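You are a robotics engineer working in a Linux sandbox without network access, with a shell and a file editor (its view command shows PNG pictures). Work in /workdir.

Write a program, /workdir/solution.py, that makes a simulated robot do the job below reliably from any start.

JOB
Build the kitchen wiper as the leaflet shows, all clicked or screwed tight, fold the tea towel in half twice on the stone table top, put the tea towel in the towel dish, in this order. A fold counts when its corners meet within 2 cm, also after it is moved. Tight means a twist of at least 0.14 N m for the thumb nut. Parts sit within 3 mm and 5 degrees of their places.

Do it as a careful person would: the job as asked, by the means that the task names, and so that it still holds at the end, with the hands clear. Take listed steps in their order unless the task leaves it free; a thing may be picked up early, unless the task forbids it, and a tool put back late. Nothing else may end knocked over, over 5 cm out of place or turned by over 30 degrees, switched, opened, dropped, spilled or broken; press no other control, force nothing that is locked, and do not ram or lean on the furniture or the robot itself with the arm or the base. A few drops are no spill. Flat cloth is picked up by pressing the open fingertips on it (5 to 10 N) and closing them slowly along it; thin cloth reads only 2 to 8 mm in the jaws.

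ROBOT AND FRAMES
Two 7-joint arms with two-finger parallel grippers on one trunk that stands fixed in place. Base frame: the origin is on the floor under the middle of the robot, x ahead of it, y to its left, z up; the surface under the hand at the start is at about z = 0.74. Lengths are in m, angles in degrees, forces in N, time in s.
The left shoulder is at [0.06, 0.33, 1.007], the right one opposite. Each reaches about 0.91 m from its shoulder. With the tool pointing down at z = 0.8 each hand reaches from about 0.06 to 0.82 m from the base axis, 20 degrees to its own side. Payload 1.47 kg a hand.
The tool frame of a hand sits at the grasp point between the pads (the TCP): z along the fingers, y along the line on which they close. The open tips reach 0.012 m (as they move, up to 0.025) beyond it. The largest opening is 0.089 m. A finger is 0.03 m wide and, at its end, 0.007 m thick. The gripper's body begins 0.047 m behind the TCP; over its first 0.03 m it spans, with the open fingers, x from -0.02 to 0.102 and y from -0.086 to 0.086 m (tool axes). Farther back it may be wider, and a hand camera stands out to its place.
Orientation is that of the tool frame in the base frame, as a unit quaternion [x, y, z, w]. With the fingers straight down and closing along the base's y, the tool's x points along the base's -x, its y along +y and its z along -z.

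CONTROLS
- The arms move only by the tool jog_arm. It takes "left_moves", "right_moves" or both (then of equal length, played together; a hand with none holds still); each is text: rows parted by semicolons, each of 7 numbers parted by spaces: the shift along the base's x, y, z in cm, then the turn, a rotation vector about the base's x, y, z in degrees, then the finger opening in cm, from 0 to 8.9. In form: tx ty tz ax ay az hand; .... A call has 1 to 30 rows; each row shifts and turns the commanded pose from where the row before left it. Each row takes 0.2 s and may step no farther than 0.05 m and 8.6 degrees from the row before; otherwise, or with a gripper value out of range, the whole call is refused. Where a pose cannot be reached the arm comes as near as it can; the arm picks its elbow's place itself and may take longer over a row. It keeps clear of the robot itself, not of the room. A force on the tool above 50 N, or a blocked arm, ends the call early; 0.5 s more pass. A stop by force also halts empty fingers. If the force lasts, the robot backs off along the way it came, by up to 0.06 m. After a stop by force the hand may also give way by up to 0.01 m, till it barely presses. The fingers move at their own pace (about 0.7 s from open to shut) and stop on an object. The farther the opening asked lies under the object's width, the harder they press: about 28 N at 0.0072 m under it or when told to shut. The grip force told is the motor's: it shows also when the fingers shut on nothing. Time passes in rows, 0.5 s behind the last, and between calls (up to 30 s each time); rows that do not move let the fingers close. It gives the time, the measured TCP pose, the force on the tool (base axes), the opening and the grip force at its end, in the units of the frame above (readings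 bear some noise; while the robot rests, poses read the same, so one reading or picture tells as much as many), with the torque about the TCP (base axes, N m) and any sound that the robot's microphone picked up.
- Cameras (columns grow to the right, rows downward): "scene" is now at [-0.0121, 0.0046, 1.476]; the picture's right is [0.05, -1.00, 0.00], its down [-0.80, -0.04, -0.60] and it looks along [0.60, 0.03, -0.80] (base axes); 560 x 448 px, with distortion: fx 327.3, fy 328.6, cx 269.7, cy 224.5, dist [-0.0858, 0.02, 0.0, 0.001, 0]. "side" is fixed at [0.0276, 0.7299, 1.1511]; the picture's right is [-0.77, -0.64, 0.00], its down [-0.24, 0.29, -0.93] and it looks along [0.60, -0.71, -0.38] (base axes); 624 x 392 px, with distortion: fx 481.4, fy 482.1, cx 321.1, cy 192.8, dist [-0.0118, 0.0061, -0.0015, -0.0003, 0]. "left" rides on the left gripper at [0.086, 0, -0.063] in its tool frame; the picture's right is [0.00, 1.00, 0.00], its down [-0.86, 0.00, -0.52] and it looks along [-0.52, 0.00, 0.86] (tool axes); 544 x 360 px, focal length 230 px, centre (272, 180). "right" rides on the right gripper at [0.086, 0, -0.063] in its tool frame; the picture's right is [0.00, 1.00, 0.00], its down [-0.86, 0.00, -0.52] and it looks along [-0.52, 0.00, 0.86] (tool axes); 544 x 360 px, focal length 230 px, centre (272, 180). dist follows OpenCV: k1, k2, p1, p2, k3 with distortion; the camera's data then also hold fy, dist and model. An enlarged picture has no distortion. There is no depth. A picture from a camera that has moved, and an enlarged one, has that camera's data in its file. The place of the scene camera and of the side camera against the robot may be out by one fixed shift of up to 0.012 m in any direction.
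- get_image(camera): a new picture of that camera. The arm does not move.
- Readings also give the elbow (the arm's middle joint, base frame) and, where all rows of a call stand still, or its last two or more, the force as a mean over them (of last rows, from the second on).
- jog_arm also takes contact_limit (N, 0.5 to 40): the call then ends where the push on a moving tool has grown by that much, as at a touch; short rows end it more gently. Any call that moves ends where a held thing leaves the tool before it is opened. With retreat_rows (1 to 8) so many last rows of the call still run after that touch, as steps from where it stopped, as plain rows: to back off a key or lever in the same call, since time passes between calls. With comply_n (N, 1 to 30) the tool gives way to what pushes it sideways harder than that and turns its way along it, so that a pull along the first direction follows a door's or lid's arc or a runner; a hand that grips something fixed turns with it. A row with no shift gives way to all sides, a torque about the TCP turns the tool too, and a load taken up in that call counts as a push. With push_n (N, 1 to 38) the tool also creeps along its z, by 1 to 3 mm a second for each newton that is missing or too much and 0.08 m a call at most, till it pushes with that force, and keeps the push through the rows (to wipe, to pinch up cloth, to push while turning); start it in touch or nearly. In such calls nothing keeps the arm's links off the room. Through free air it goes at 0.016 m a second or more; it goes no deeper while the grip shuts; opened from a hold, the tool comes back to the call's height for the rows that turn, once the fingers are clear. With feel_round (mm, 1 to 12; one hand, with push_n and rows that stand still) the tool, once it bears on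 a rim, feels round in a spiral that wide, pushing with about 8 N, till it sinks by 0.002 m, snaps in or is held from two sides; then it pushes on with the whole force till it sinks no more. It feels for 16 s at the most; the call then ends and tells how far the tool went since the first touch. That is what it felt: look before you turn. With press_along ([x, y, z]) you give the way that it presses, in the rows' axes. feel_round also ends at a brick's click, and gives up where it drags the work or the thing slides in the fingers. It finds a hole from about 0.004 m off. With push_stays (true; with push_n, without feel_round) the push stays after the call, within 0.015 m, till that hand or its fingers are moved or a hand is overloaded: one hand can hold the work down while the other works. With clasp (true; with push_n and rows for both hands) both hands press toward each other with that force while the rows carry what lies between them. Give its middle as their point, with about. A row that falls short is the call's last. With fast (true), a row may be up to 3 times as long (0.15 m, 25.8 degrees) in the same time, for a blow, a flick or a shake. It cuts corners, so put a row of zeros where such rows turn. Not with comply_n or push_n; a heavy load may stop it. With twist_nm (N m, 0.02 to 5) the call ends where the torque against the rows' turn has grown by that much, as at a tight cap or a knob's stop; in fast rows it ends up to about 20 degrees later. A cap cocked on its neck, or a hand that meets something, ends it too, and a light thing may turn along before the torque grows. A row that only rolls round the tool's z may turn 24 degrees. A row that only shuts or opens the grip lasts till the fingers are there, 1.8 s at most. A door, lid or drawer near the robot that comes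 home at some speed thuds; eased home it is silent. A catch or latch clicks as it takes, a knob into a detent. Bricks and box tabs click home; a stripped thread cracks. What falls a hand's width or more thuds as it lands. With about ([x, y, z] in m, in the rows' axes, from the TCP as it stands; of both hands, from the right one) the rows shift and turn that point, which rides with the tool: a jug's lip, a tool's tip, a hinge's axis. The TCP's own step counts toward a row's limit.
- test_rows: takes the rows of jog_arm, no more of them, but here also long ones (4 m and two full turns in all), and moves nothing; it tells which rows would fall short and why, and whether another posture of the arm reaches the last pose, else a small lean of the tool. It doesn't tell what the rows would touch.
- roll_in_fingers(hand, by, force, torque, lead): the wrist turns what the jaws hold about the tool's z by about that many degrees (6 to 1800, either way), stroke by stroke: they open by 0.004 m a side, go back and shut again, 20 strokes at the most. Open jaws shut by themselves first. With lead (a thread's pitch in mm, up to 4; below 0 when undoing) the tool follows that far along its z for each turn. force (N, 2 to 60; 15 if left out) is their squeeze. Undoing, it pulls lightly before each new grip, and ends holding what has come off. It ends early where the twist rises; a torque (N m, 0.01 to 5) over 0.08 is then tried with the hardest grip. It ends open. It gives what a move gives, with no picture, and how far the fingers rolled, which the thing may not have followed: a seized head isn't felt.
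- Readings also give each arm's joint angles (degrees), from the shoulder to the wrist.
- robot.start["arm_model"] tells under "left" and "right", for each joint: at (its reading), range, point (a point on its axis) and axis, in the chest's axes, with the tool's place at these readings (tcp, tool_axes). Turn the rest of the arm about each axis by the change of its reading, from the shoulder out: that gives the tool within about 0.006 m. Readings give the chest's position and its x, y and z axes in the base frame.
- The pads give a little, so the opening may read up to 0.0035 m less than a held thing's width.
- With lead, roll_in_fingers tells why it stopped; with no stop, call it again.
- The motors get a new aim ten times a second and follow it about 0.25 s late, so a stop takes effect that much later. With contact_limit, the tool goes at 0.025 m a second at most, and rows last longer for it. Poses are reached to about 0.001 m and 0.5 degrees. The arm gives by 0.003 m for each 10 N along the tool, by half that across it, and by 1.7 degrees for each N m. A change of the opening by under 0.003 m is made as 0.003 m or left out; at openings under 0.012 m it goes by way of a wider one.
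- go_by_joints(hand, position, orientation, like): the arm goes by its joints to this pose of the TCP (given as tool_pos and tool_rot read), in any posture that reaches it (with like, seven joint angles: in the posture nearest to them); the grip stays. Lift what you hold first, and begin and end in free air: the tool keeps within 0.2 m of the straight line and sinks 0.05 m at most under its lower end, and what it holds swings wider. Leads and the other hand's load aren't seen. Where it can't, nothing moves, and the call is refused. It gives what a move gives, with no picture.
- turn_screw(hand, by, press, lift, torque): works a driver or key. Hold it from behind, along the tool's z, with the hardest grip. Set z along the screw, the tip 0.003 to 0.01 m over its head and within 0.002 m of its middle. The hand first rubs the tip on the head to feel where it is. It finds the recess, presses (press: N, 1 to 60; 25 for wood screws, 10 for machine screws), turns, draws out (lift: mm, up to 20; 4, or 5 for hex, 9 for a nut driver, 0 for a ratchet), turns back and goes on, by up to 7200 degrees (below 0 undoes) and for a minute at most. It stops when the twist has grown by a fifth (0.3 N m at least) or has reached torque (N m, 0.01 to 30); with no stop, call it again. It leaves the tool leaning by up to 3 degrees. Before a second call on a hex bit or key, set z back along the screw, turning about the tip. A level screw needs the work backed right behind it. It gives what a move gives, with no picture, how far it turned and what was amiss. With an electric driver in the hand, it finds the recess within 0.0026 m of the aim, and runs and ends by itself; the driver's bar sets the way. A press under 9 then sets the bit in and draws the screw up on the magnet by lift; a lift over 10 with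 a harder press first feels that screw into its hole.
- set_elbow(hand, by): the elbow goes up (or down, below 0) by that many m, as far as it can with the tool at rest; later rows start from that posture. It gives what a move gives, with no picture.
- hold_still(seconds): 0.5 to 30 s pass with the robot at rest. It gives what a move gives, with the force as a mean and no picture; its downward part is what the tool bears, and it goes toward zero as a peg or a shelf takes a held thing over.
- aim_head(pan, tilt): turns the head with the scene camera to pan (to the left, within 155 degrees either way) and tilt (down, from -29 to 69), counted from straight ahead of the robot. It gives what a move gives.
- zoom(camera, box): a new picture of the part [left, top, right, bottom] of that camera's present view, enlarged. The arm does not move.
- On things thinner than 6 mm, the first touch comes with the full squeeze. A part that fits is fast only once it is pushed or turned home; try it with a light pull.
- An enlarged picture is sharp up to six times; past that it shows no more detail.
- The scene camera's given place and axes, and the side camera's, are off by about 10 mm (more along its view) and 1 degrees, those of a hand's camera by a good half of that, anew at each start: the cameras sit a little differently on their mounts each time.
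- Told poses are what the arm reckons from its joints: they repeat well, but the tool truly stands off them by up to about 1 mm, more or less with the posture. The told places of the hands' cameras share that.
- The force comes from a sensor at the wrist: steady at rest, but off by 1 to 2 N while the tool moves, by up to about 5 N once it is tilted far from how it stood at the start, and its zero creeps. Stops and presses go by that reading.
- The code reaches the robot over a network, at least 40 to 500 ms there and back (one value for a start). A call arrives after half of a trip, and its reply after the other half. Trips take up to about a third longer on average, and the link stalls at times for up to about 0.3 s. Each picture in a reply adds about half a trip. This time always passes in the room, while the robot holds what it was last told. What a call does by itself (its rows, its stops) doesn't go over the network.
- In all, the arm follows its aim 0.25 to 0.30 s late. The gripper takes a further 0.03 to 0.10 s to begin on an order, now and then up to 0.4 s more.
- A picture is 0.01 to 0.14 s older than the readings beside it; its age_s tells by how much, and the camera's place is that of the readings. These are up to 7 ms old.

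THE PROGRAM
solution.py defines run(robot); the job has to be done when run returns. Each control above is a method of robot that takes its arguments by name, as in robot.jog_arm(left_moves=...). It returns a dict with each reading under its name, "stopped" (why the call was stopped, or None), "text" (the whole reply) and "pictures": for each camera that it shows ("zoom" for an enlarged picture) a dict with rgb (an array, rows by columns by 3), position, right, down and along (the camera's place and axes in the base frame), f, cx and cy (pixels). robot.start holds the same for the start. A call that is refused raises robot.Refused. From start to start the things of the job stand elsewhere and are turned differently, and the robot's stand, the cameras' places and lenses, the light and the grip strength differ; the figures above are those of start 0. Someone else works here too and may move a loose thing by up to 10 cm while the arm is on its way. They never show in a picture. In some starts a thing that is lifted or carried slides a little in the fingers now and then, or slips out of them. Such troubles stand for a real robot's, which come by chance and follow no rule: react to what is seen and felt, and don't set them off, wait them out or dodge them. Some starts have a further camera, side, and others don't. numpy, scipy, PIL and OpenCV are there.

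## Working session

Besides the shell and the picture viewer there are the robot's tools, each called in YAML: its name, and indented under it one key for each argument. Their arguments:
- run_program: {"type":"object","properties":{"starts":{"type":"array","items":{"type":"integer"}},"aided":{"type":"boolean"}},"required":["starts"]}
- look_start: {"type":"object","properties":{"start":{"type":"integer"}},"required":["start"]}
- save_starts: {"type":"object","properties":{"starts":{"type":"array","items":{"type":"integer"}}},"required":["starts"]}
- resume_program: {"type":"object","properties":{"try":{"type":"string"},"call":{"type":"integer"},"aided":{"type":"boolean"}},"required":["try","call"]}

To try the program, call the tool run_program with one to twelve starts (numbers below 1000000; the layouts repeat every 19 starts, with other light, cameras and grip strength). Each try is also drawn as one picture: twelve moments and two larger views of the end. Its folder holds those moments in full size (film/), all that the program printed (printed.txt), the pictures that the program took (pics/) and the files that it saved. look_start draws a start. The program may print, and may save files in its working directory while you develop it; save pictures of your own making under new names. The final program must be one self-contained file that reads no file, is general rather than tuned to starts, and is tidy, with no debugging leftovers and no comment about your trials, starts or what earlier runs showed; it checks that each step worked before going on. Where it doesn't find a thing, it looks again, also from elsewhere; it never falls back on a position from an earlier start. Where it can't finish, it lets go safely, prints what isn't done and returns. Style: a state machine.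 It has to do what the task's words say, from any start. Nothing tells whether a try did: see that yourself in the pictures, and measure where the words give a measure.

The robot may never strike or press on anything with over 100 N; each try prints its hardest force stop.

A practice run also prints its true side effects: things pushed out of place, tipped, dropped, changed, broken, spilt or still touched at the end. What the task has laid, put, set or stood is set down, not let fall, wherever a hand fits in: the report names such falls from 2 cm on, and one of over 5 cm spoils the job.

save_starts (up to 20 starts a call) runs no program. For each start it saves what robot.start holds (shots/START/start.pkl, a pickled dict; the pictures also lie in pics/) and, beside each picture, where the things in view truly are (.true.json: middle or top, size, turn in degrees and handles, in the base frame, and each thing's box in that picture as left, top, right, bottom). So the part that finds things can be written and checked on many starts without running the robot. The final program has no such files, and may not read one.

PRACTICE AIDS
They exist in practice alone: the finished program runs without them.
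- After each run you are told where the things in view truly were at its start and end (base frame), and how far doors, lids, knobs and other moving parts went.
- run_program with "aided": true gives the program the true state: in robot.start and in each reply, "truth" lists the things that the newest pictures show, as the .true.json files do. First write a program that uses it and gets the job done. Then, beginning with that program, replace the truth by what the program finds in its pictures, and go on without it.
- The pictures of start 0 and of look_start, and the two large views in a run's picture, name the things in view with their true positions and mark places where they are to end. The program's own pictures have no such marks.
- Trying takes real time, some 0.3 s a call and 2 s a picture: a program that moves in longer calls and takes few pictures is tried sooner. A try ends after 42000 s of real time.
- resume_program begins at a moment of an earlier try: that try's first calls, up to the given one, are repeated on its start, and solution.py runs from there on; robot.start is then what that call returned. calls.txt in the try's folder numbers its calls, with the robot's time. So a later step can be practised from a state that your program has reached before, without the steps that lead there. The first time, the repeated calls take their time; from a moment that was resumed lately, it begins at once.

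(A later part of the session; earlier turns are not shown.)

```bash
cd /workdir; cat dev/t_134.py; ls runs/080_start156 runs/080_start156/pics | head -20; ls runs/080_start156/pics | wc -l
```

```text
exec(open('/workdir/dev/lib.py').read())
def zs(run):
    d='/workdir/runs/'+run
    P=sorted(glob.glob(d+'/pics/*zoom.png'),key=lambda p:int(os.path.basename(p).split('_')[0]))
    Z=[(int(l.split()[0]),float(l.split()[1])) for l in open(d+'/calls.txt') if l.strip().endswith('zoom')]
    return [(n,t,p) for (n,t),p in zip(Z,P)]
if __name__=='__main__':
    Z=zs(sys.argv[1]); a,b=map(float,sys.argv[2:4]); ims=[]; last=-9
    for n,t,p in Z:
        if a<=t<=b and t-last>1:
            im=cv2.resize(np.array(Image.open(p).convert('RGB')),(204,135)); cv2.putText(im,'%d %.0f'%(n,t),(4,14),0,0.45,(255,255,0),1); ims.append(im)
        last=t
    print(len(ims)); sheet(ims,9)
runs/080_start156:
calls.txt
film
film.png
pics
printed.txt
solution.py

runs/080_start156/pics:
000_left.json
000_left.png
000_right.json
000_right.png
000_scene.json
000_scene.png
000_side.json
000_side.png
005_zoom.json
005_zoom.png
006_zoom.json
520
```

View /workdir/runs/080_start156/film.png

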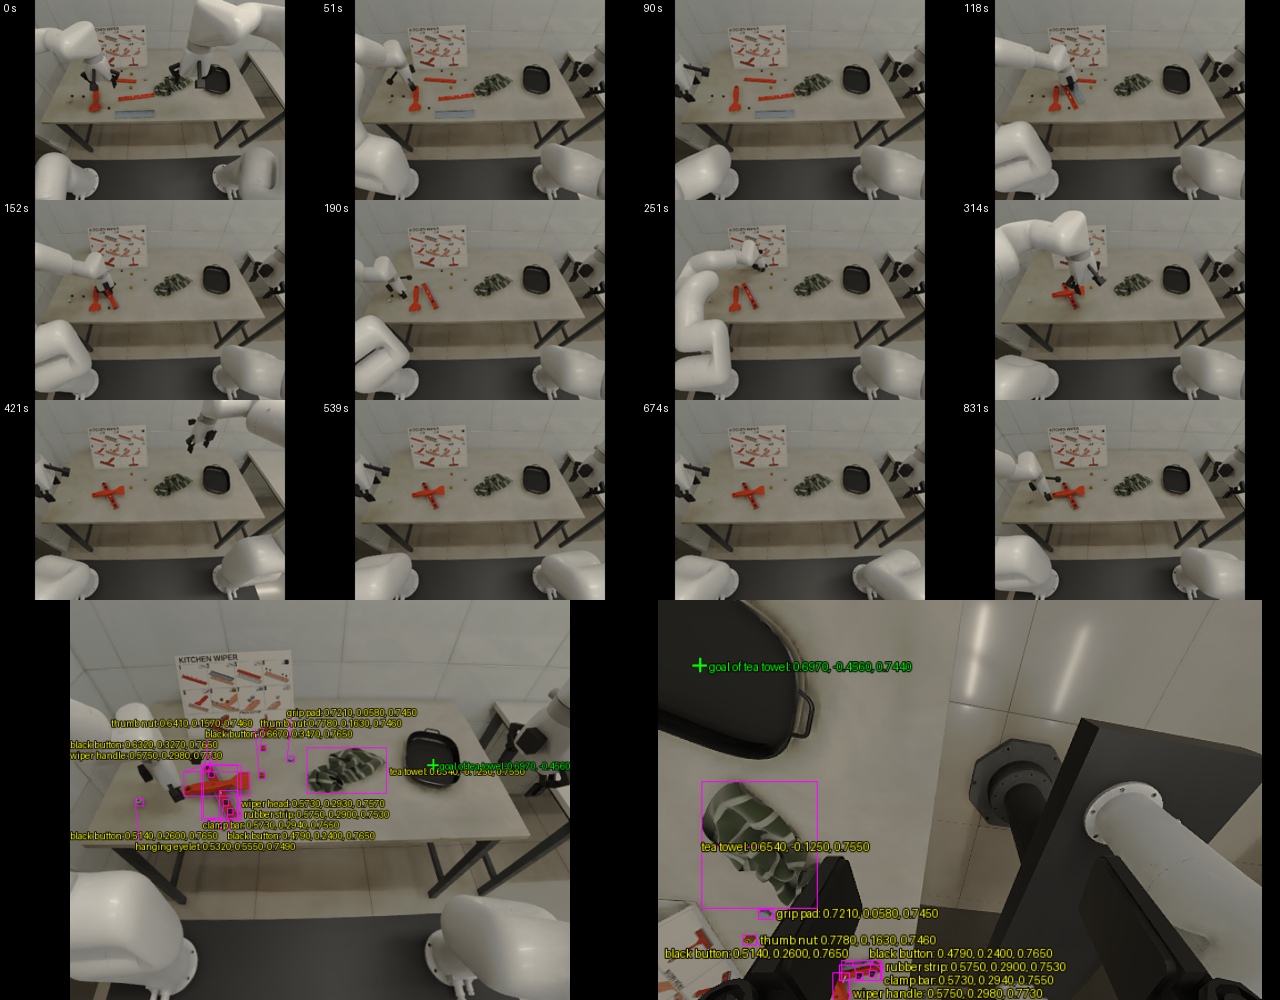

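View /workdir/runs/080_start161/film.png

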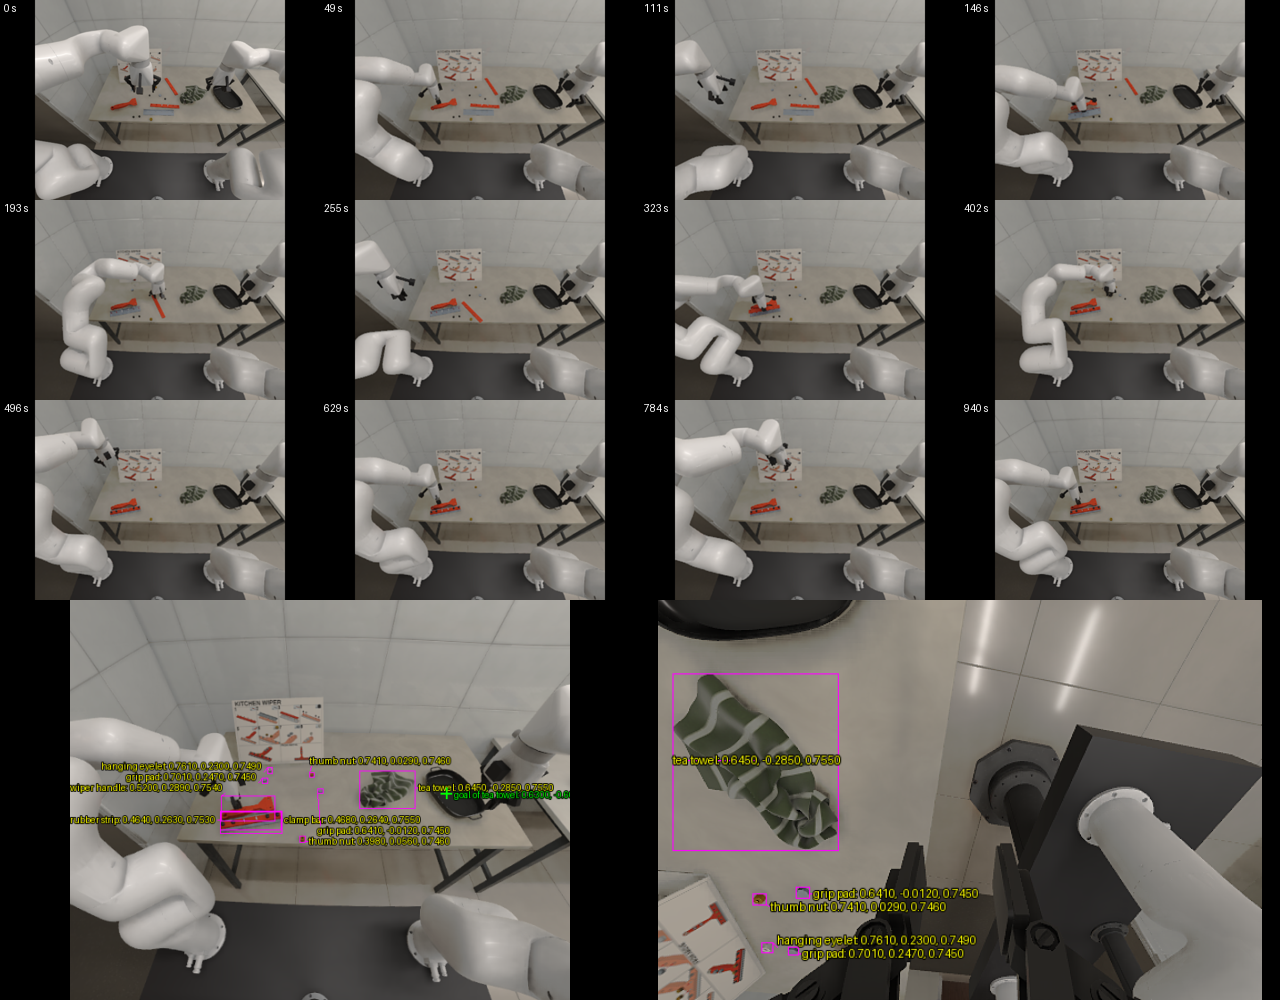

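```bash
cd /workdir/dev; cat p8_survey.py; cat p5_hands.py
```

```text
# ---------------------------------------------------------------- looking over the table

FORWARD = lean_towards(0, 20)
LEFT_LOOKOUTS = [tool_frame([0.36, 0.08, 1.08], 0), tool_frame([0.60, 0.10, 1.08], 130, FORWARD),
                 tool_frame([0.64, 0.33, 1.08], 215, FORWARD), tool_frame([0.36, 0.42, 1.08], -20)]
RIGHT_LOOKOUTS = [tool_frame([0.38, -0.42, 1.08], 20), tool_frame([0.62, -0.25, 1.08], 180, FORWARD / 2),
                  tool_frame([0.52, -0.06, 1.0], 110)]


class Surveyor:
    """Finds out where everything lies, and how the hand cameras sit."""

    def __init__(self, hands):
        self.hands, self.bench = hands, hands.bench
        self.left, self.right = hands.body.arms

    def sightings(self, views, kinds, blinds, freedom=ON_TABLE):
        low = (self.bench.front or PARTS_LOW[0], PARTS_LOW[1])
        return [(part, view.pixel_size(part.middle)) for view in views
                for part in find_parts(view, kinds, low, TABLE_HIGH, blinds, freedom)]

    def first_look(self):
        """Work out the left camera's mount, the leaflet's place and the table's edge."""
        bench, eye = self.bench, self.hands.eyes[self.left]
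        self.right.take_posture(PARKING["right"])
        self.left.take_posture(LEFT_LOOKOUTS[0])
        views = self.hands.tour(self.left, LEFT_LOOKOUTS)
        rough = merged(self.sightings(views, (HANDLE, BAR, HEAD), (), (30, 30, 15, 0, 0, 20)))
        rough = [Part(part.kind, Frame.level(at_height(part.frame.pos, TABLE_Z), part.frame.yaw)) for part in rough]
        eye.error = mount_error(rough, views)
        views = eye.corrected(views)
        bench.leaflet = Leaflet.find(views)
        bench.front = table_edge(views, (TABLE_LOW[0], -0.6), (0.56, 0.5), 0, 1) + 0.01
        missing = self.find_parts(views, 0)
        if HEAD in missing:
            raise Lost("the wiper head was not found")
        used = bench.obstacles()[:, 1].max()
        bench.left_end = max(used, table_edge(views, (bench.front, used + 0.01), (bench.front + 0.32, 0.9), 1, -1) - 0.05)
        log("survey", eye.error.pos * 1000, rotation_vector(eye.error.axes))
        long_parts = [part for part in bench.things if not part.kind.is_round]
        near = min((part for part in long_parts if part.kind is not STRIP),
                   key=lambda part: abs(distance(part.middle, self.left.shoulder) - 0.45))
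        eye.error = mount_error(long_parts, views + self.close_views(self.left, near, 0.01) * 2)
        log("close", eye.error.pos * 1000, rotation_vector(eye.error.axes))
        views = eye.corrected(views)
        for part in long_parts:
            part.frame = fit_shape(part.kind.shape, part.frame, views, blinds=bench.blinds)[0]
        eye = self.hands.eyes[self.right]
        right_views = self.hands.tour(self.right, RIGHT_LOOKOUTS)
        eye.error = mount_error(long_parts, right_views, measured=True)
        log("right", eye.error.pos * 1000, rotation_vector(eye.error.axes))
        right_views = eye.corrected(right_views)
        if missing:
            self.find_parts(views + right_views, 0)
        bench.towel = carved(right_views, towel_mask, (0.005, 0.02, 0.035, 0.05), bench)
        bench.dish = find_dish(right_views, bench)

    def close_views(self, arm, part, margin):
        """Pictures of a part from four sides."""
        views = []
        for roll in (300, 220, 140, 60):
            pose = arm.within_reach(tool_frame(at_height(part.middle, 0.85), arm.azimuth(part.middle) + roll))
            self.hands.go(arm, self.bench.leaflet.kept_away(arm, pose), WIDE_OPEN)
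            views.append(self.hands.eyes[arm].look(part.frame.world(part.kind.shape.points), margin))
        return views

    def look_again(self, step):
        """Find the work and the parts that are left anew; returns those of them that may have fallen."""
        bench = self.bench
        resting = [replace(thing) for thing in bench.things if thing.lies_flat and thing is not self.hands.handled]
        views = self.hands.tour(self.left, LEFT_LOOKOUTS)
        if self.find_parts(views, step):
            views += self.hands.tour(self.right, RIGHT_LOOKOUTS)
            for kind in self.find_parts(views, step):
                part = bench.work if kind is bench.work.kind else Part(kind, NO_ERROR)
                if self.refit(part, views, step) and part is not bench.work:
                    bench.parts.append(part)
        return [thing for thing in bench.things if not (thing.lies_flat and any(
            other.kind is thing.kind and distance(other.middle, thing.middle) < 0.006 for other in resting))]

    def find_parts(self, views, step):
        """Find the work and the parts that lie flat on the table; returns the kinds of those that are missing."""
        bench, kind = self.bench, WORK_KINDS[step]
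        works = merged(self.sightings(views, [kind] if step else [HEAD, BAR], bench.blinds), 0.6 if step else 0.8)
        works = [work for work in works if work.kind is kind]
        if works:
            bench.work = Part(kind, bench.work.facing_as_before(works[0].frame)) if step else works[0]
        needed = collections.Counter(seat.kind for seat in SEATS[step:])
        parts = merged(self.sightings(views, needed, bench.blinds + (bench.work.solids if step else [])))
        bench.parts = [part for kind in KINDS for part in [part for part in parts if part.kind is kind][:needed[kind]]]
        needed.subtract(part.kind for part in bench.parts)
        return [*needed.elements()] + [WORK_KINDS[step]] * (not works)

    def refit(self, part, views, step):
        """Find a part in the views, however it lies; returns whether they show it."""
        bench, kind = self.bench, part.kind
        seated = [Part(kind, seat.frames(bench.work.frame)[0]) for seat in SEATS[:step] if seat.kind is kind]
        taken = [other.middle for other in bench.things + seated if other is not part and other.kind.colour == kind.colour]
        guesses = [part.frame, *fallen_guesses(kind, views, (bench.front, PARTS_LOW[1]), TABLE_HIGH, bench.blinds)]
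        if part is bench.work and step <= HANDLE_STEP:
            guesses = list(filter(part.faces_like, guesses))
        fallen = fit_fallen(kind, guesses, views, bench.blinds, taken)
        log("  refit", kind.name, round(fallen.merit, 2), fallen.middle, fallen.frame.axes[:, 2])
        if fallen.merit > 0.55:
            part.frame = fallen.frame
        return fallen.merit > 0.55

    def inspect(self, part, step):
        """Look closely at how a part lies."""
        arm = min(self.hands.body.arms, key=lambda arm: max(distance(part.middle, arm.shoulder), 0.72))
        part.inspected = self.refit(part, self.close_views(arm, part, 0.025), step)


# ---------------------------------------------------------------- picking up and putting down

TRAVEL_Z = 0.83
HOVER = 0.045
SQUEEZE, JAW_PLAY = 0.008, 0.013
TIPPING = 68
PARKING = {"left": tool_frame([0.36, 0.42, 1.05], 100), "right": tool_frame([0.36, -0.45, 1.05], 100)}


def hand_blocks(opening):
    """Boxes that hold the whole hand with its camera, in the tool frame."""
    half, tip = opening / 2 / MM, tip_length(opening) / MM
    blocks = [block((-20, 102), (-45, 45), (-77, -47)), block((-42, 110), (-55, 55), (-250, -77))]
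    for side, (thickness, top, bottom) in itertools.product(
            (-1, 1), ((7.5, tip - 22, tip), (15, tip - 45, tip - 22), (32, -77, tip - 45))):
        blocks.append(block((-15, 15), (side * half, side * (half + thickness)), (top, bottom)))
    return blocks


def hand_gaps(tool, opening, points):
    """How far the points that are near the hand lie from it."""
    near = points[np.hypot(*(points - tool.pos)[:, :2].T) < 0.25]
    return np.append(gaps_to_boxes(tool.local(near), hand_blocks(opening)), 0.1)


def can_take(arm, tool, spare=SPARE_REACH):
    return (arm.spare_reach(tool) > spare and distance(tool.world([0, 0, -HAND]), arm.shoulder) > NEAREST
            and distance(tool.pos, arm.shoulder) > 0.75 * NEAREST)


def grips(arm, kind):
    return -min(4, kind.grip_width / 2) < arm.width / MM - kind.grip_width < 2


@dataclass
class Grasp:
    """A way to grip a part: the hand, its pose, and the part's frame as seen from the tool.

    A toppled part is handled as if it stood upright, until the hand leans by `tipping` to stand it up.
    """

    part: Part
    arm: Arm
    tool: Frame
    held: Frame
    cost: float
    opening: float = WIDE_OPEN
    fits: bool = False
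    toppled: bool = False
    tipping: float = 0.0

    def tool_for(self, frame):
        return frame @ self.held.inverse()

    def tool_to_lay(self, frame):
        pivot = frame.pos + 0.01 * UP
        return Frame(pivot, turn_by(lean_towards(frame.yaw + 180, self.tipping))) @ self.tool_for(frame).shifted(-pivot)

    @property
    def frame(self):
        """Where the held part is now."""
        return self.arm.pose @ self.held


def grasp_pose(part, yaw, lean, along):
    """The tool's pose with its lowest edge just over the table and the part between the pads."""
    kind = part.kind
    point = part.middle + along * MM * heading(yaw)
    tool = tool_frame(np.zeros(3), yaw, lean_towards(yaw + 180, lean))
    corner = tool.world([-0.015, 0, tip_length(kind.grip_width * MM)])
    place = at_height(point, part.frame.pos[2] + kind.grip_floor * MM) + 0.015 * (1 - lean / 45) * heading(yaw)
    return tool.shifted(place - corner)


def ways_to_grip(part, arm, awkward):
    """The grasps of a part that lies flat or askew; the hand tilts with it."""
    kind, level = part.kind, Frame.level(part.frame.pos, part.frame.yaw)
    tilt = part.frame @ level.inverse()
    yaws = range(0, 360, 10) if kind.is_round else [level.yaw + kind.grip_yaw + turn for turn in (0, 180)]
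    ways = [(lean, along) for lean in range(0, 61, 5) for along in kind.grip_offsets
            if lean == 0 or along == 0 or kind.grip_offsets is ALONG_BAR] if awkward else [(0, 0)]
    for yaw, (lean, along) in itertools.product(yaws, ways):
        tool = tilt @ grasp_pose(Part(kind, level), yaw, lean, along)
        lowest = tool.world(np.vstack(hand_blocks(kind.grip_width * MM + JAW_PLAY)))[:, 2].min()
        tool = tool.raised(max(0.0, TABLE_Z - lowest))
        frame = tilt @ Frame.level(level.pos, yaw if kind.is_round else level.yaw)
        if lowest > TABLE_Z - 0.01:
            yield Grasp(part, arm, tool, tool.inverse() @ frame, lean / 3 + abs(along) / 10 + max(0.0, TABLE_Z - lowest) / MM)


def ways_to_grip_toppled(part, arm):
    """The grasps across the axis of a round part that has fallen over."""
    axis = part.frame.axes[:, 2]
    for yaw, along in itertools.product(bearing(axis) + np.arange(0, 360, 10), part.kind.grip_offsets):
        if abs(axis @ heading(yaw + 90)) < 0.15:
            frame = Frame.level(at_height(part.middle, max(part.bottom, TABLE_Z)), yaw)
            tool = grasp_pose(Part(replace(part.kind, grip_floor=0.8), frame), yaw, 0, along)
            tips = axis @ heading(yaw) < 0.3 and along <= 0
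            yield Grasp(part, arm, tool, tool.inverse() @ frame, along / 5 if tips else 12, toppled=True, tipping=TIPPING * tips)


class Hands:
    """Moves the hands over the table, and parts with them."""

    def __init__(self, body, bench):
        self.body, self.bench = body, bench
        self.eyes = {arm: Eye(arm) for arm in body.arms}
        self.load = self.handled = None
        self.viewpoint = 0

    def waypoints(self, arm, origin, goal, height):
        ends = [arm.within_reach(pose.raised(max(0.0, height - pose.pos[2]))) for pose in (origin, goal)]
        leaflet = self.bench.leaflet
        poses = [origin, ends[0], *(leaflet.kept_away(arm, end) for end in ends if leaflet), ends[1]]
        return [pose for before, pose in zip(poses, poses[1:]) if np.linalg.norm(pose.pos - before.pos) > 2 * MM] + [goal]

    def park(self, arm):
        parking, was_contorted = PARKING[arm.side], arm.is_contorted
        if np.linalg.norm(arm.aim.pos - parking.pos) > 0.02:
            arm.move(*self.waypoints(arm, arm.aim, parking, 0.9))
        arrived = arm.has_arrived(parking, 0.02)
        if arm.pose.pos[2] < TRAVEL_Z + 0.005:
            raise Setback(f"the {arm.side} hand did not get away from the table")
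        if was_contorted or arm.is_contorted or not arrived:
            arm.take_posture(parking)

    def varied(self, arm, lookout):
        yaw, lean = yaw_and_lean(lookout)
        turn = 25 * self.viewpoint * np.sign(180 - arm.roll(lookout))
        return arm.within_reach(tool_frame(lookout.pos + 0.03 * heading(120 * self.viewpoint), yaw + turn, lean))

    def tour(self, arm, lookouts):
        """Pictures of the table from each of these poses, or from beside them if the viewpoint is varied."""
        if arm.is_contorted:
            self.park(self.body.other(arm))
            self.park(arm)
        views = []
        for lookout in lookouts:
            self.go(arm, self.varied(arm, lookout) if self.viewpoint else lookout, WIDE_OPEN)
            views += self.eyes[arm].look_round()
        return views

    def go(self, arm, goal, opening=None, alone=True):
        """Travel with an empty hand, above everything on the table."""
        if alone:
            self.park(self.body.other(arm))
        first, *others = self.waypoints(arm, arm.aim, goal, TRAVEL_Z)
        if others and arm.aim.pos[2] < TRAVEL_Z - 0.025:
            arm.reach(first)
            arm.reach(*others, opening=opening)
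        else:
            arm.reach(first, *others, opening=opening)

    def grasps(self, part, arm, awkward=False):
        """The grasps that the arm can reach without touching anything else, best first.

        An awkward grasp may lean, take the part off its middle or brush the towel.
        """
        kind, obstacles, found = part.kind, self.bench.obstacles(part, towel=not awkward), []
        obstacles = obstacles[np.hypot(*(obstacles - part.middle)[:, :2].T) < (0.25 if awkward else 0.15)]
        if not part.lies_flat:
            obstacles = obstacles - 3 * MM * UP
        toppled = kind.is_round and part.is_toppled
        for grasp in ways_to_grip_toppled(part, arm) if toppled else ways_to_grip(part, arm, awkward):
            tool = grasp.tool
            if not (can_take(arm, tool) and can_take(arm, tool.raised(HOVER), 0.0)):
                continue
            for play in (JAW_PLAY, JAW_PLAY / 2):
                opening = kind.grip_width * MM + play
                gap = hand_gaps(tool, opening, obstacles).min()
                if gap > 2 * MM:
                    brushed = np.sum(hand_gaps(tool, opening, self.bench.towel) < 2 * MM)
                    cost = max(0, 8 - gap / MM) + (JAW_PLAY - play) / MM + brushed / 3 + abs(arm.roll(tool) - 180) / 90
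                    found.append(replace(grasp, opening=opening, cost=grasp.cost + cost))
        return sorted(found, key=lambda grasp: grasp.cost)

    def look_at(self, arm, part, shape, blinds=()):
        """Measure a part anew from where the hand is, searching round it if it has been moved."""
        blinds = [*blinds, *self.bench.blinds]
        for least_merit in (0.78 if part in self.bench.parts else 0.6, 0.6):
            view = self.eyes[arm].look(part.frame.world(shape.points), 0.012)
            frame = follow_shape(shape, part.frame, view, ON_TABLE, blinds, least_merit)
            part.frame = frame or self.search(arm, part, blinds)
            if frame:
                break
        if part.kind in WORK_KINDS[2:HANDLE_STEP + 1] and blade_balance(view, part.frame, blinds) < -0.25:
            part.frame = part.frame @ HALF_TURN
            raise Lost("the wiper lies the other way round")

    def search(self, arm, part, blinds):
        """The frame of the part of that kind nearest to where it was, other than those known elsewhere."""
        span = 0.14 if part.kind.is_round else 0.3
        found = [new for view in self.eyes[arm].look_round()
                 for new in find_parts(view, [part.kind], part.middle - span, part.middle + span, blinds)
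                 if new.merit > (0.6 if part is self.bench.work else 0.8)
                 and not any(other.covers(new.middle) for other in self.bench.things if other is not part)]
        if not found:
            raise Lost(f"the {part.kind.name} is no longer where it was")
        return part.facing_as_before(min(found, key=lambda new: distance(new.middle, part.middle)).frame)

    def pick(self, part, choose):
        """Look at the part from just above, unless it has been inspected, and grip it; `choose` gives the grasp."""
        self.handled, grasp = part, choose(part)
        for _ in range(4):
            self.go(grasp.arm, grasp.tool.raised(HOVER), grasp.opening)
            if part.lies_flat and not part.inspected:
                self.look_at(grasp.arm, part, part.kind.shape)
            before, grasp = grasp, choose(part)
            if grasp.arm is before.arm and np.linalg.norm(grasp.tool.pos - before.tool.pos) < 0.008 \
                    and np.linalg.norm(rotation_vector(grasp.tool.axes @ before.tool.axes.T)) < 25:
                break
        else:
            raise Lost(f"the {part.kind.name} does not stay where it is")
        arm = grasp.arm
        arm.reach(grasp.tool.raised(HOVER - 0.008), opening=grasp.opening)
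        if arm.lower(grasp.tool, 5) > 2 * MM:
            raise Lost(f"the fingers met something on their way to the {part.kind.name}")
        arm.stay(opening=max(0.0, part.kind.grip_width * MM - SQUEEZE))
        if not grips(arm, part.kind):
            raise Lost(f"the fingers missed the {part.kind.name}")
        part.frame, part.inspected = grasp.tool @ grasp.held, False
        x, _, z = arm.pose.local(part.frame.pos)
        grasp.held = Frame(np.array([x, grasp.held.pos[1], z]), grasp.held.axes)
        self.load = grasp
        self.move_load(arm.poses_between(arm.aim, arm.aim.raised(0.008), 0.005))
        if not part.kind.is_round:
            self.measure_hold()

    def move_load(self, poses):
        grasp = self.load
        stopped = self.body.play({grasp.arm: poses})["stopped"]
        if not grips(grasp.arm, grasp.part.kind):
            grasp.part.frame = Frame.level(at_height(grasp.frame.pos, TABLE_Z), grasp.frame.yaw)
            raise Lost(f"the {grasp.part.kind.name} slipped out of the fingers")
        if stopped or not grasp.arm.has_arrived(poses[-1]):
            raise Setback(f"the {grasp.part.kind.name} did not get where it was carried")

    def measure_hold(self):
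        """Measure how the held part sits between the fingers; it may have slid.

        A round part looks the same whether it has slid down or sideways, so it is gripped anew then.
        """
        grasp = self.load
        kind = grasp.part.kind
        view = self.eyes[grasp.arm].look(grasp.frame.world(kind.close_shape.points), 0.008)
        freedom = (2, 2, 0, 0, 0, 0) if kind.is_round else (2, 2, 0.7, 1, 1, 1)
        frame = follow_shape(kind.close_shape, grasp.frame, view, freedom, least_merit=0.45)
        if frame is None or (kind.is_round and distance(frame.pos, grasp.frame.pos) > 2 * MM):
            raise Setback(f"the {kind.name} does not sit well in the fingers")
        grasp.held = grasp.arm.pose.inverse() @ frame

    def carry(self, frame):
        """Carry the held part to this frame, only just above whatever lies under its way."""
        grasp = self.load
        arm, kind, goal = grasp.arm, grasp.part.kind, grasp.tool_for(frame)
        obstacles = self.bench.obstacles(grasp.part, sheet=False)
        tree = spatial.cKDTree(obstacles[:, :2])
        fingertips = block((-15, 15), (-kind.grip_width / 2 - 8, kind.grip_width / 2 + 8), (24,))
        load = np.vstack([grasp.held.world(kind.tops[::7]), fingertips])
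        floor = arm.aim.pos[2] - (Part(kind, arm.aim @ grasp.held).bottom - TABLE_Z)
        poses = [arm.aim] + arm.path(self.waypoints(arm, arm.aim, goal, 0.0), 0.02)
        tops = [obstacles[list(set().union(*tree.query_ball_point(pose.world(load)[:, :2], 0.014))), 2]
                .max(initial=TABLE_Z) for pose in poses]
        heights = np.array(tops) + floor - TABLE_Z + 0.008
        heights[0] = max(heights[0], arm.aim.pos[2])
        heights = ndimage.maximum_filter1d(heights, 3)
        poses = [Frame(at_height(pose.pos, z), pose.axes) for pose, z in zip(poses, heights)]
        poses = [arm.aim, poses[0], *poses, poses[-1], goal]
        self.move_load([row for a, b in zip(poses, poses[1:]) for row in arm.poses_between(a, b, 0.03)])

    def let_go(self, least_opening=0.0):
        grasp, self.load = self.load, None
        grasp.arm.stay(opening=max(grasp.part.kind.grip_width * MM + JAW_PLAY / 2, 0.013, least_opening))

    def put_down(self, frame):
        """Set the held part down on the table."""
        grasp = self.load
        self.carry(frame.raised(0.01))
        if grasp.tipping:
            self.move_load(grasp.arm.path([grasp.tool_to_lay(frame).raised(0.012)]))
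        grasp.arm.lower(grasp.tool_to_lay(frame).raised(-0.5 * MM), 4)
        grasp.part.frame = frame
        self.let_go()
        grasp.arm.reach(grasp.arm.aim.raised(HOVER))

    def get_clear(self, arm):
        """Set down whatever is caught in the fingers, and rise from the table."""
        if arm.holds_something:
            arm.lower(Frame(at_height(arm.aim.pos, TABLE_Z + tip_length(arm.width)), arm.aim.axes), 4)
            arm.stay(opening=max(arm.width + JAW_PLAY / 2, 0.013))
        if arm.pose.pos[2] < TRAVEL_Z:
            arm.back_off(TRAVEL_Z - arm.pose.pos[2])
```

```bash
cd /workdir/dev; sed -n 1,215p p6_wiper.py
```

```text
# ---------------------------------------------------------------- building the wiper

HEAD_ROOMS = [block((-127, 127), (-34, 26), (0,)), block((-22, 22), (-34, 36), (0,))]
WIPER_ROOMS = HEAD_ROOMS + [block((-36, 36), (0, 210), (0,))]
WORK_POINTS = np.array([(-108, 0, 0), (108, 0, 0), (0, EYE, 0)]) * MM
SNAP_KINDS, PRESSES = (BUTTON, PAD, EYELET), (14, 22, 30, 38)
ASIDE = 0.36
SNUG, TIGHT = 0.08, 0.19
STROKE_END, NUT_OPENING = ROLL_MARGIN + 10, 0.030


def intrudes(points, places, yaw, rooms):
    """For each place, whether one of the points lies in the rooms of a thing put there."""
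    axes = turn_z(yaw)[:2, :2]
    local = (points[:, :2] @ axes)[None] - (places[:, :2] @ axes)[:, None]
    return np.any([np.all((local > room[0, :2]) & (local < room[-1, :2]), axis=2).any(axis=1) for room in rooms], axis=0)


def room_round(kind, margin):
    low, high = kind.tops.min(axis=0) - margin, kind.tops.max(axis=0) + margin
    return block((low[0], high[0]), (low[1], high[1]), (0,)) / MM


def thinned(points, step=0.008):
    return points[np.unique((points[:, :2] / step).round(), axis=0, return_index=True)[1]]


class Builder:
    """Knows how each step of the leaflet is done. The left hand builds; the right one may fetch."""

    def __init__(self, hands):
        self.hands, self.bench = hands, hands.bench
        self.arm = hands.body.left
        self.step = 0
        self.site = None

    @property
    def seat(self):
        return SEATS[self.step]

    @property
    def snapped(self):
        return any("snap" in sound or "click" in sound for sound in self.hands.body.sounds)

    def places(self):
        grid = np.meshgrid(np.arange(self.bench.front, 0.76, 0.015), np.arange(-0.2, self.bench.left_end, 0.015), TABLE_Z)
        return np.stack(grid, axis=-1).reshape(-1, 3)

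    def has_room(self, places, yaw, rooms, obstacles):
        """For each place, whether the rooms lie on the table, short of the leaflet and of the obstacles."""
        corners = places[:, None] + np.vstack(rooms) @ turn_z(yaw).T
        fits = ((corners[..., 0] > self.bench.front + 0.005) & (corners[..., 1] < self.bench.left_end)
                & (self.bench.leaflet.foot.local(corners)[..., 0] < -0.04)).all(axis=1)
        fits[fits] = ~intrudes(thinned(obstacles), places[fits], yaw, rooms)
        return fits

    def reach_cost(self, points):
        reach = np.hypot(*np.moveaxis(points - self.arm.shoulder, -1, 0)[:2])
        return (np.maximum(reach - 0.58, 0) / 0.1) ** 2 + (np.maximum(0.33 - reach, 0) / 0.07) ** 2 \
            + 100 * ((reach > 0.69) | (reach < 0.25))

    def site_cost(self, places, yaw, whole, ignored):
        """How much trouble it is to build at each place, up to the buttons or the whole wiper."""
        rooms = [room + 0.003 * np.sign(room) for room in (WIPER_ROOMS if whole else HEAD_ROOMS)]
        cost = 100.0 * ~self.has_room(places, yaw, rooms, np.vstack([self.bench.towel, self.bench.dish.tops]))
        cost += self.reach_cost(places[:, None] + WORK_POINTS[:2 + whole] @ turn_z(yaw).T).max(axis=1)
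        for part in self.bench.parts:
            if part.kind is not ignored:
                own = rooms if part.kind in (NUT, PAD, EYELET) else rooms[:len(HEAD_ROOMS)]
                cost += (1 if part.kind.is_round else 8) * intrudes(thinned(part.tops, 0.004), places, yaw, own)
        azimuths = np.degrees(np.arctan2(*(places - self.arm.shoulder)[:, 1::-1].T))
        return cost + whole * np.maximum(abs(wrap(yaw + 90 - azimuths)) - 130, 0) / 20

    def choose_site(self):
        """The place for the coming steps that is easy to reach and needs the fewest things moved."""
        here, options = self.bench.work.frame, []
        choices = [(at_height(here.pos, TABLE_Z)[None], here.yaw + turn, True) for turn in ((0, 180) if self.step == 0 else (0,))]
        near = self.places()[self.reach_cost(self.places()) < 1]
        for places, yaw, stays in choices + [(near, yaw, False) for yaw in range(0, 360, 15)]:
            ignored = self.seat.kind if stays else None
            cost = self.site_cost(places, yaw, True, ignored)
            if self.step < HANDLE_STEP:
                cost = np.minimum(cost, self.site_cost(places, yaw, False, ignored) + 1.2)
            if not stays:
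                cost += 1 + np.hypot(*(places - here.pos)[:, :2].T) + abs(wrap(yaw - here.yaw, 360 if self.step else 180)) / 360
            options.append((cost.min(), Frame.level(places[np.argmin(cost)], yaw)))
        cost, self.site = min(options, key=lambda option: option[0])
        log("site", round(cost, 2), self.site.pos, round(self.site.yaw), "from", here.pos, round(here.yaw))
        if cost > 50:
            raise Setback("there is no room to build the wiper")

    @property
    def rooms(self):
        return HEAD_ROOMS if self.step < HANDLE_STEP else WIPER_ROOMS

    def any_grasps(self, part, awkward=False):
        """The grasps by either hand, awkward ones only if there are no others; a leaning hand reaches farther."""
        grasps = [grasp for arm in self.hands.body.arms for grasp in self.hands.grasps(part, arm, awkward)]
        return grasps if grasps or awkward else self.any_grasps(part, True)

    def fetching_grasp(self, part):
        grasps = self.any_grasps(part)
        if not grasps:
            raise Setback(f"no hand can get at the {part.kind.name}")
        return min(grasps, key=lambda grasp: grasp.cost + 5 * (grasp.arm is not self.arm))

    def first_to_move(self, part):
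        """The part itself if a hand can get at it, else the nearest thing that hems it in."""
        gaps = {thing: np.hypot(*(thing.tops - part.middle)[:, :2].T).min() for thing in self.bench.things if thing is not part}
        near = sorted((thing for thing in gaps if gaps[thing] < 0.07), key=gaps.get)
        return next((thing for thing in [part, *near] if self.any_grasps(thing)), part)

    def can_lay(self, grasp, frame):
        """Whether the arm can set the part down there. Its wrist leans farthest sideways and inwards."""
        arm, tool = grasp.arm, grasp.tool_to_lay(frame)
        return can_take(arm, grasp.tool_for(frame)) and (not grasp.tipping or (
            can_take(arm, tool, 0.03) and abs(arm.roll(tool) - 180) > 70
            and self.bench.leaflet.foot.local(arm.balls(tool))[:, 0].max() < -0.08))

    def free_spot(self, grasp):
        """A place near the held part, off the building site, where the left hand can grip it well."""
        part = grasp.part
        rooms = [room_round(part.kind, 0.028 if part.kind.is_round else 0.012)]
        site = self.site.world([point for room in (WIPER_ROOMS if part.kind in (NUT, PAD, EYELET) else HEAD_ROOMS) for point in
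                                itertools.product(*(np.arange(low, high + 1e-6, 0.012) for low, high in zip(room[0], room[-1])))])
        obstacles, options = np.vstack([self.bench.obstacles(part, sheet=False), site]), []
        start = grasp.frame.yaw
        for turn in range(-180, 180, 15):
            places = self.places()
            places = places[self.has_room(places, start + turn, rooms, obstacles)]
            for place in places[np.argsort(np.hypot(*(places - part.frame.pos)[:, :2].T))][::3]:
                spot = Part(part.kind, Frame.level(place, start + turn))
                radial = (grasp.toppled or not part.kind.is_round) and abs(wrap(
                    spot.frame.yaw + part.kind.grip_yaw - self.arm.azimuth(spot.middle), 180)) < 40
                cost = distance(spot.middle, part.middle) / 0.1 + abs(turn) / 90 + self.reach_cost(spot.middle)
                if cost < 50 and not radial and self.can_lay(grasp, spot.frame):
                    options.append((cost, spot.frame))
        for _, frame in sorted(options, key=lambda option: option[0]):
            if hand_gaps(grasp.tool_to_lay(frame), grasp.opening, self.bench.obstacles(part)).min() > 4 * MM:
                return frame
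        raise Setback(f"there is no free spot for the {part.kind.name}")

    def in_the_way(self, frame):
        return [part for part in self.bench.parts if intrudes(part.tops, frame.pos[None], frame.yaw, self.rooms)[0]]

    def site_frames(self):
        """The frames that the work may have on its site; the bare head is the same either way round."""
        return [self.site @ Frame.level([0, 0, 0], turn) for turn in ((0, 180) if self.step == 0 else (0,))]

    def move_work(self):
        """Put the work on its site, or halfway where the wrist cannot turn it that far."""
        self.hands.pick(self.bench.work, self.fetching_grasp)
        grasp = self.hands.load
        goals = [frame for frame in self.site_frames() if can_take(grasp.arm, grasp.tool_for(frame))]
        goal = min(goals, key=lambda frame: abs(grasp.arm.roll(grasp.tool_for(frame)) - grasp.arm.roll(grasp.tool)), default=None)
        self.hands.put_down(goal or self.free_spot(grasp))

    def set_aside(self):
        """Put the finished wiper where it leaves the most room for the towel."""
        self.hands.pick(self.bench.work, self.fetching_grasp)
        grasp, options = self.hands.load, []
        obstacles = self.bench.obstacles(grasp.part, sheet=False)
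        for yaw in range(0, 360, 15):
            places = self.places()
            for place in places[self.has_room(places, yaw, WIPER_ROOMS, obstacles)]:
                frame = Frame.level(place, yaw)
                tool = grasp.tool_for(frame)
                if can_take(grasp.arm, tool, 0.03) and self.reach_cost(tool.pos) < 1:
                    turn = abs(grasp.arm.roll(tool) - grasp.arm.roll(grasp.tool))
                    options.append((min(frame.world(np.vstack(WIPER_ROOMS))[:, 1].min(), ASIDE) - turn / 4000, frame))
        self.hands.put_down(max(options, key=lambda option: option[0], default=(0, grasp.part.frame))[1])

    def work_is_on_site(self):
        work = self.bench.work
        for frame in self.site_frames():
            if distance(work.frame.pos, frame.pos) < 0.006 and abs(wrap(work.frame.yaw - frame.yaw)) < 3:
                work.frame = Frame.level(work.frame.pos, work.frame.yaw + self.site.yaw - frame.yaw)
                return True
        return False

    def seat_frames(self, grasp, margin=8.0):
        """The frames that the part may have on its seat and that the hand can give it, best first."""
        obstacles = self.bench.leaflet.sheet(60, 45)
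        frames = [frame for frame in self.seat.frames(self.bench.work.frame)
                  if can_take(self.arm, grasp.tool_for(frame))
                  and abs(self.arm.roll(grasp.tool_for(frame)) - 180) < 180 - ROLL_MARGIN - margin
                  and hand_gaps(grasp.tool_for(frame), grasp.opening, obstacles).min() > 0.008]
        return sorted(frames, key=lambda frame: abs(self.arm.roll(grasp.tool_for(frame)) - 180))

    def fitting_grasps(self, part):
        """The grasps with which the left hand can put the part on its seat, best first."""
        grasps = [replace(grasp, fits=True) for grasp in self.hands.grasps(part, self.arm) if self.seat_frames(grasp)]
        return sorted(grasps, key=lambda grasp: grasp.cost + abs(
            self.arm.roll(grasp.tool_for(self.seat_frames(grasp)[0])) - self.arm.roll(grasp.tool)) / 60)

    def best_grasp(self, part):
        return (self.fitting_grasps(part) or [self.fetching_grasp(part)])[0]

    def next_part(self):
        parts = [part for part in self.bench.parts if part.kind is self.seat.kind]
        if not parts:
            raise Lost(f"a {self.seat.kind.name} is missing")
        return min(parts, key=lambda part: distance(part.middle, self.bench.work.middle) + (not self.fitting_grasps(part)))

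    def bring(self):
        """Measure the work from beside the held part; returns the part's frame on its seat."""
        hands, work, grasp = self.hands, self.bench.work, self.hands.load
        above = (self.seat.entry + 12) * MM
        for _ in range(3):
            before = work.frame
            hands.carry(self.seat_frame(grasp).raised(above).shifted(before.axes @ self.seat.aside * MM))
            hands.look_at(self.arm, work, bearer_shape(self.step), Part(grasp.part.kind, grasp.frame).solids)
            if distance(before.pos, work.frame.pos) < 0.008:
```

```bash
cd /workdir/dev; cat p4_bench.py
```

```text
# ---------------------------------------------------------------- the table and its other things

TABLE_LOW, TABLE_HIGH = np.array([0.18, -0.80]), np.array([1.0, 0.72])
PARTS_LOW = np.array([0.18, -0.42])
LEAFLET_WIDTH, LEAFLET_HEIGHT = 0.42, 0.30


class Eye:
    """A hand camera, with what is known of its mount and of its colours."""

    def __init__(self, arm):
        self.arm, self.error = arm, NO_ERROR
        view = View(arm.body.robot.start["pictures"][arm.side], opening=arm.width)
        self.size, self.focal = view.size.astype(float), view.focal
        top = list(itertools.product(np.arange(0.46, 0.8, 0.01), np.arange(-0.5, 0.5, 0.01), [TABLE_Z]))
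        self.stone = np.median([STONE, *view.colours_at(top) * view.white], axis=0)

    def take(self, box):
        reply = self.arm.body.call("zoom", camera=self.arm.side, box=[round(side) for side in box])
        return View(reply["pictures"]["zoom"], self.error, self.arm.width, self.stone)

    def look(self, points, margin=0.01):
        """An enlarged picture of the points and of a margin round them."""
        camera = self.arm.pose @ NOMINAL_MOUNT @ self.error
        offsets = block((-1, 1), (-1, 1), (0,)) / MM * margin
        local = camera.local((np.asarray(points)[:, None] + offsets).reshape(-1, 3))
        pixels = np.clip(self.size / 2 + self.focal * local[:, :2] / np.maximum(local[:, 2:], 0.01), 0, self.size)
        half = self.size / 2 * max(0.17, *np.ptp(pixels, axis=0) / self.size)
        middle = np.clip((pixels.min(axis=0) + pixels.max(axis=0)) / 2, half, self.size - half)
        return self.take([*(middle - half), *(middle + half)])

    def look_round(self):
        """Three enlarged pictures that cover what the open fingers leave free."""
        boxes = ((0, 0, 0.55, 0.7), (0.45, 0, 1, 0.7), (0.22, 0.33, 0.78, 1))
        return [self.take(np.tile(self.size, 2) * box) for box in boxes]

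    def corrected(self, views):
        return [View(view.picture, self.error, view.opening, self.stone) for view in views]


def raised_points(views):
    """Points in space, from the features that two views from different places share."""
    sift, points = cv2.SIFT_create(contrastThreshold=0.02), []
    features = [sift.detectAndCompute(np.clip(view.colour[..., 1] * 140, 0, 255).astype(np.uint8), None)
                for view in views]
    for (a, (keys_a, codes_a)), (b, (keys_b, codes_b)) in itertools.combinations(zip(views, features), 2):
        if distance(a.camera.pos, b.camera.pos) < 0.05 or min(len(keys_a), len(keys_b)) < 2:
            continue
        points += [meeting_point(a.camera.pos, a.rays(keys_a[best.queryIdx].pt), b.camera.pos, b.rays(keys_b[best.trainIdx].pt))
                   for best, second in cv2.BFMatcher().knnMatch(codes_a, codes_b, 2) if best.distance < 0.8 * second.distance]
    return np.reshape([point for point in points if point is not None], (-1, 3))


@dataclass
class Leaflet:
    """The leaning sheet. Its frame lies on its lower edge, with x pointing away from the robot."""

    foot: Frame
    slope: float

    @classmethod
    def find(cls, views):
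        points = raised_points(views) - TABLE_Z * UP
        points = points[(points[:, 2] > 0.03) & (points[:, 2] < 0.4) & (abs(points[:, 0] - 0.8) < 0.4)]
        if len(points) < 30:
            raise Setback("the leaflet was not found")
        terms = np.c_[np.ones(len(points)), points[:, 1:]]
        plane = [np.median(points[:, 0]), 0, 0]
        for scale in (0.02, 0.004):
            plane = optimize.least_squares(lambda plane: terms @ plane - points[:, 0], plane,
                                           loss="cauchy", f_scale=scale).x
        y = np.median(points[abs(terms @ plane - points[:, 0]) < 4 * MM, 1])
        foot = Frame.level([plane[0] + plane[1] * y, y, TABLE_Z], -math.degrees(math.atan(plane[1])))
        return cls(foot, plane[2]).centred(views)

    def centred(self, views):
        """The same plane, with its middle between the edges where the sheet is brighter than the table."""
        step = 2 * MM
        across, up = np.meshgrid(np.arange(-0.36, 0.36, step), np.arange(0.006, 0.07, step))
        points = self.foot.world(np.stack([self.slope * up, across, up], axis=-1))
        rises = 0.0
        for view in views:
            pixels = view.project(points).astype(np.float32)
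            light = cv2.remap(view.colour.min(axis=2), pixels[..., 0], pixels[..., 1], cv2.INTER_LINEAR)
            light[~view.shows(pixels.reshape(-1, 2)).reshape(up.shape)] = np.nan
            light = np.clip(light, 0.9, 1.3)
            rises = rises + np.nansum(light[:, 4:] - light[:, :-4], axis=0)
        width = round(LEAFLET_WIDTH / step)
        middle = across[0, 2 + np.argmax(rises[:-width] - rises[width:])] + LEAFLET_WIDTH / 2
        return Leaflet(Frame(self.foot.world([0, middle, 0]), self.foot.axes), self.slope)

    def sheet(self, columns=2, rows=2):
        across, up = np.meshgrid(np.linspace(-0.52, 0.52, columns) * LEAFLET_WIDTH, np.linspace(0, LEAFLET_HEIGHT, rows))
        return self.foot.world(np.c_[self.slope * up.ravel(), across.ravel(), up.ravel()])

    def kept_away(self, arm, pose, gap=0.16):
        """The pose, drawn so far towards the arm's shoulder that the hand and its load can turn freely."""
        ahead, across, _ = self.foot.local(pose.pos)
        if abs(across) > LEAFLET_WIDTH / 2 + gap or ahead < -gap:
            return pose
        outwards = heading(self.foot.yaw + np.clip(wrap(arm.azimuth(pose.pos) - self.foot.yaw), -45, 45))
        return pose.shifted(-(ahead + gap) / (outwards @ self.foot.axes[:, 0]) * outwards)


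def table_edge(views, low, high, axis, inwards):
    """Where between two corners all views show the floor giving way to the top, going along an axis."""
    step, rises, counts = 2 * MM, 0.0, 0.0
    for view in views:
        plan = Plan(view, low, high, TABLE_Z, step)
        light, seen = (np.moveaxis(layer, axis, 0) for layer in (plan.raw.sum(axis=2), plan.seen.astype(np.uint8)))
        light = np.log(ndimage.uniform_filter1d(light, 25, axis=1) + 0.3)
        seen = ndimage.minimum_filter(seen, (7, 25))[2:-2]
        rises = rises + (np.clip(inwards * (light[4:] - light[:-4]), -0.12, 0.12) * seen).sum(axis=1)
        counts = counts + seen.sum(axis=1)
    return low[axis] + step * (2 + int(np.argmax(rises / (counts + 200))))


def towel_mask(plan, dark_ground=np.False_):
    """The green of the towel, together with the pale stripes and the shadows in it."""
    green = cv2.medianBlur(plan.mask("green").astype(np.uint8), int(5 * MM / plan.step) | 1)
    green = np.any([np.zeros_like(green), *blobs(green, 0.00012 / plan.step ** 2)], axis=0)
    dull = plan.mask("dull") & ~dark_ground & (ndimage.distance_transform_edt(~green) < 0.025 / plan.step)
    cloth = cv2.morphologyEx((dull | green).astype(np.uint8), cv2.MORPH_CLOSE, disc(0.009 / plan.step))
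    return np.any([np.zeros_like(dull), *blobs(ndimage.binary_fill_holes(cloth), 0.001 / plan.step ** 2)], axis=0)


def carved(views, mask_of, levels, bench, least=2, step=4 * MM):
    """The points at these heights that lie within a thing's outline in nearly all views."""
    points = []
    for level in levels:
        plans = [Plan(view, (bench.front - 0.01, TABLE_LOW[1]), TABLE_HIGH, TABLE_Z + level, step, bench.blinds) for view in views]
        inside = np.sum([mask_of(plan) & plan.seen for plan in plans], axis=0)
        seen = np.sum([plan.seen for plan in plans], axis=0)
        solid = cv2.morphologyEx(((inside >= least) & (inside >= 0.8 * seen)).astype(np.uint8), cv2.MORPH_OPEN, disc(1))
        patches = blobs(solid, 0.001 / step ** 2)
        if patches:
            points.append(plans[0].points(max(patches, key=np.sum)))
    return np.vstack([np.zeros((0, 3)), *points])


def dish_mask(plan):
    dark = cv2.morphologyEx((plan.mask("black") & ~towel_mask(plan, np.True_)).astype(np.uint8), cv2.MORPH_OPEN, disc(2))
    return ndimage.binary_fill_holes(cv2.morphologyEx(dark, cv2.MORPH_CLOSE, disc(0.02 / plan.step)))


def find_dish(views, bench):
    """The dish, where it stood before or else where the largest dark patch lies."""
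    guesses = [bench.dish.frame] if bench.dish else []
    for least_views in (1, 2):
        points = carved(views, dish_mask, (0.02,), bench, least_views)[:, :2]
        if len(points) > 300:
            middle, sides, angle = cv2.minAreaRect((points / MM).astype(np.float32))
            guesses.append(Frame.level(at_height(np.array(middle) * MM, TABLE_Z), angle + 90 * (sides[0] < sides[1])))
    fits = [fit_shape(DISH.shape, guess, views, reach=0.02, blinds=bench.blinds) for guess in guesses]
    frame, merit = max(fits, key=lambda fit: fit[1], default=(None, 0.0))
    log("dish", [(f.pos, round(f.yaw), round(m, 2)) for f, m in fits])
    if merit < 0.45:
        raise Lost("the towel dish was not found")
    return Part(DISH, frame)


def merged(sightings, least_merit=0.8):
    """The parts that several views agree on, each where its closest views put it."""
    groups = []
    for part, _ in sorted(sightings, key=lambda sighting: sighting[1] / sighting[0].merit ** 4):
        for group in groups:
            if group[0].kind is part.kind and distance(group[0].middle, part.middle) < 0.012:
                group.append(part)
                break
        else:
            groups.append([part])
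    groups.sort(key=lambda group: (group[0].kind.is_round, -sum(part.merit - least_merit + 0.15 for part in group)))
    parts = []
    for group in groups:
        part = group[0]
        wanted = sum(other.kind is part.kind for other in parts) < part.kind.count
        if wanted and max(other.merit for other in group) > least_merit and not any(other.covers(part.middle) for other in parts):
            parts.append(part)
    return parts


def gaps_to_boxes(points, boxes):
    """How far each point is from the nearest of the boxes, which are given by their corners."""
    return np.min([np.linalg.norm(np.maximum(np.maximum(box.min(axis=0) - points, points - box.max(axis=0)), 0), axis=1)
                   for box in boxes], axis=0)


class Bench:
    """What is known of the things on the table."""

    def __init__(self):
        self.parts = []
        self.work = None
        self.leaflet = self.dish = None
        self.front = self.left_end = None
        self.towel = np.zeros((0, 3))

    @property
    def things(self):
        return self.parts + ([self.work] if self.work else [])

    @property
    def blinds(self):
        return [self.leaflet.sheet()]

    def obstacles(self, *ignored, sheet=True, towel=True):
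        """Points on the tops of everything that stands on the table."""
        return np.vstack([self.towel] * towel + [self.leaflet.sheet(60, 45)] * sheet
                         + [part.tops for part in [*self.things, self.dish] if part and part not in ignored])
```

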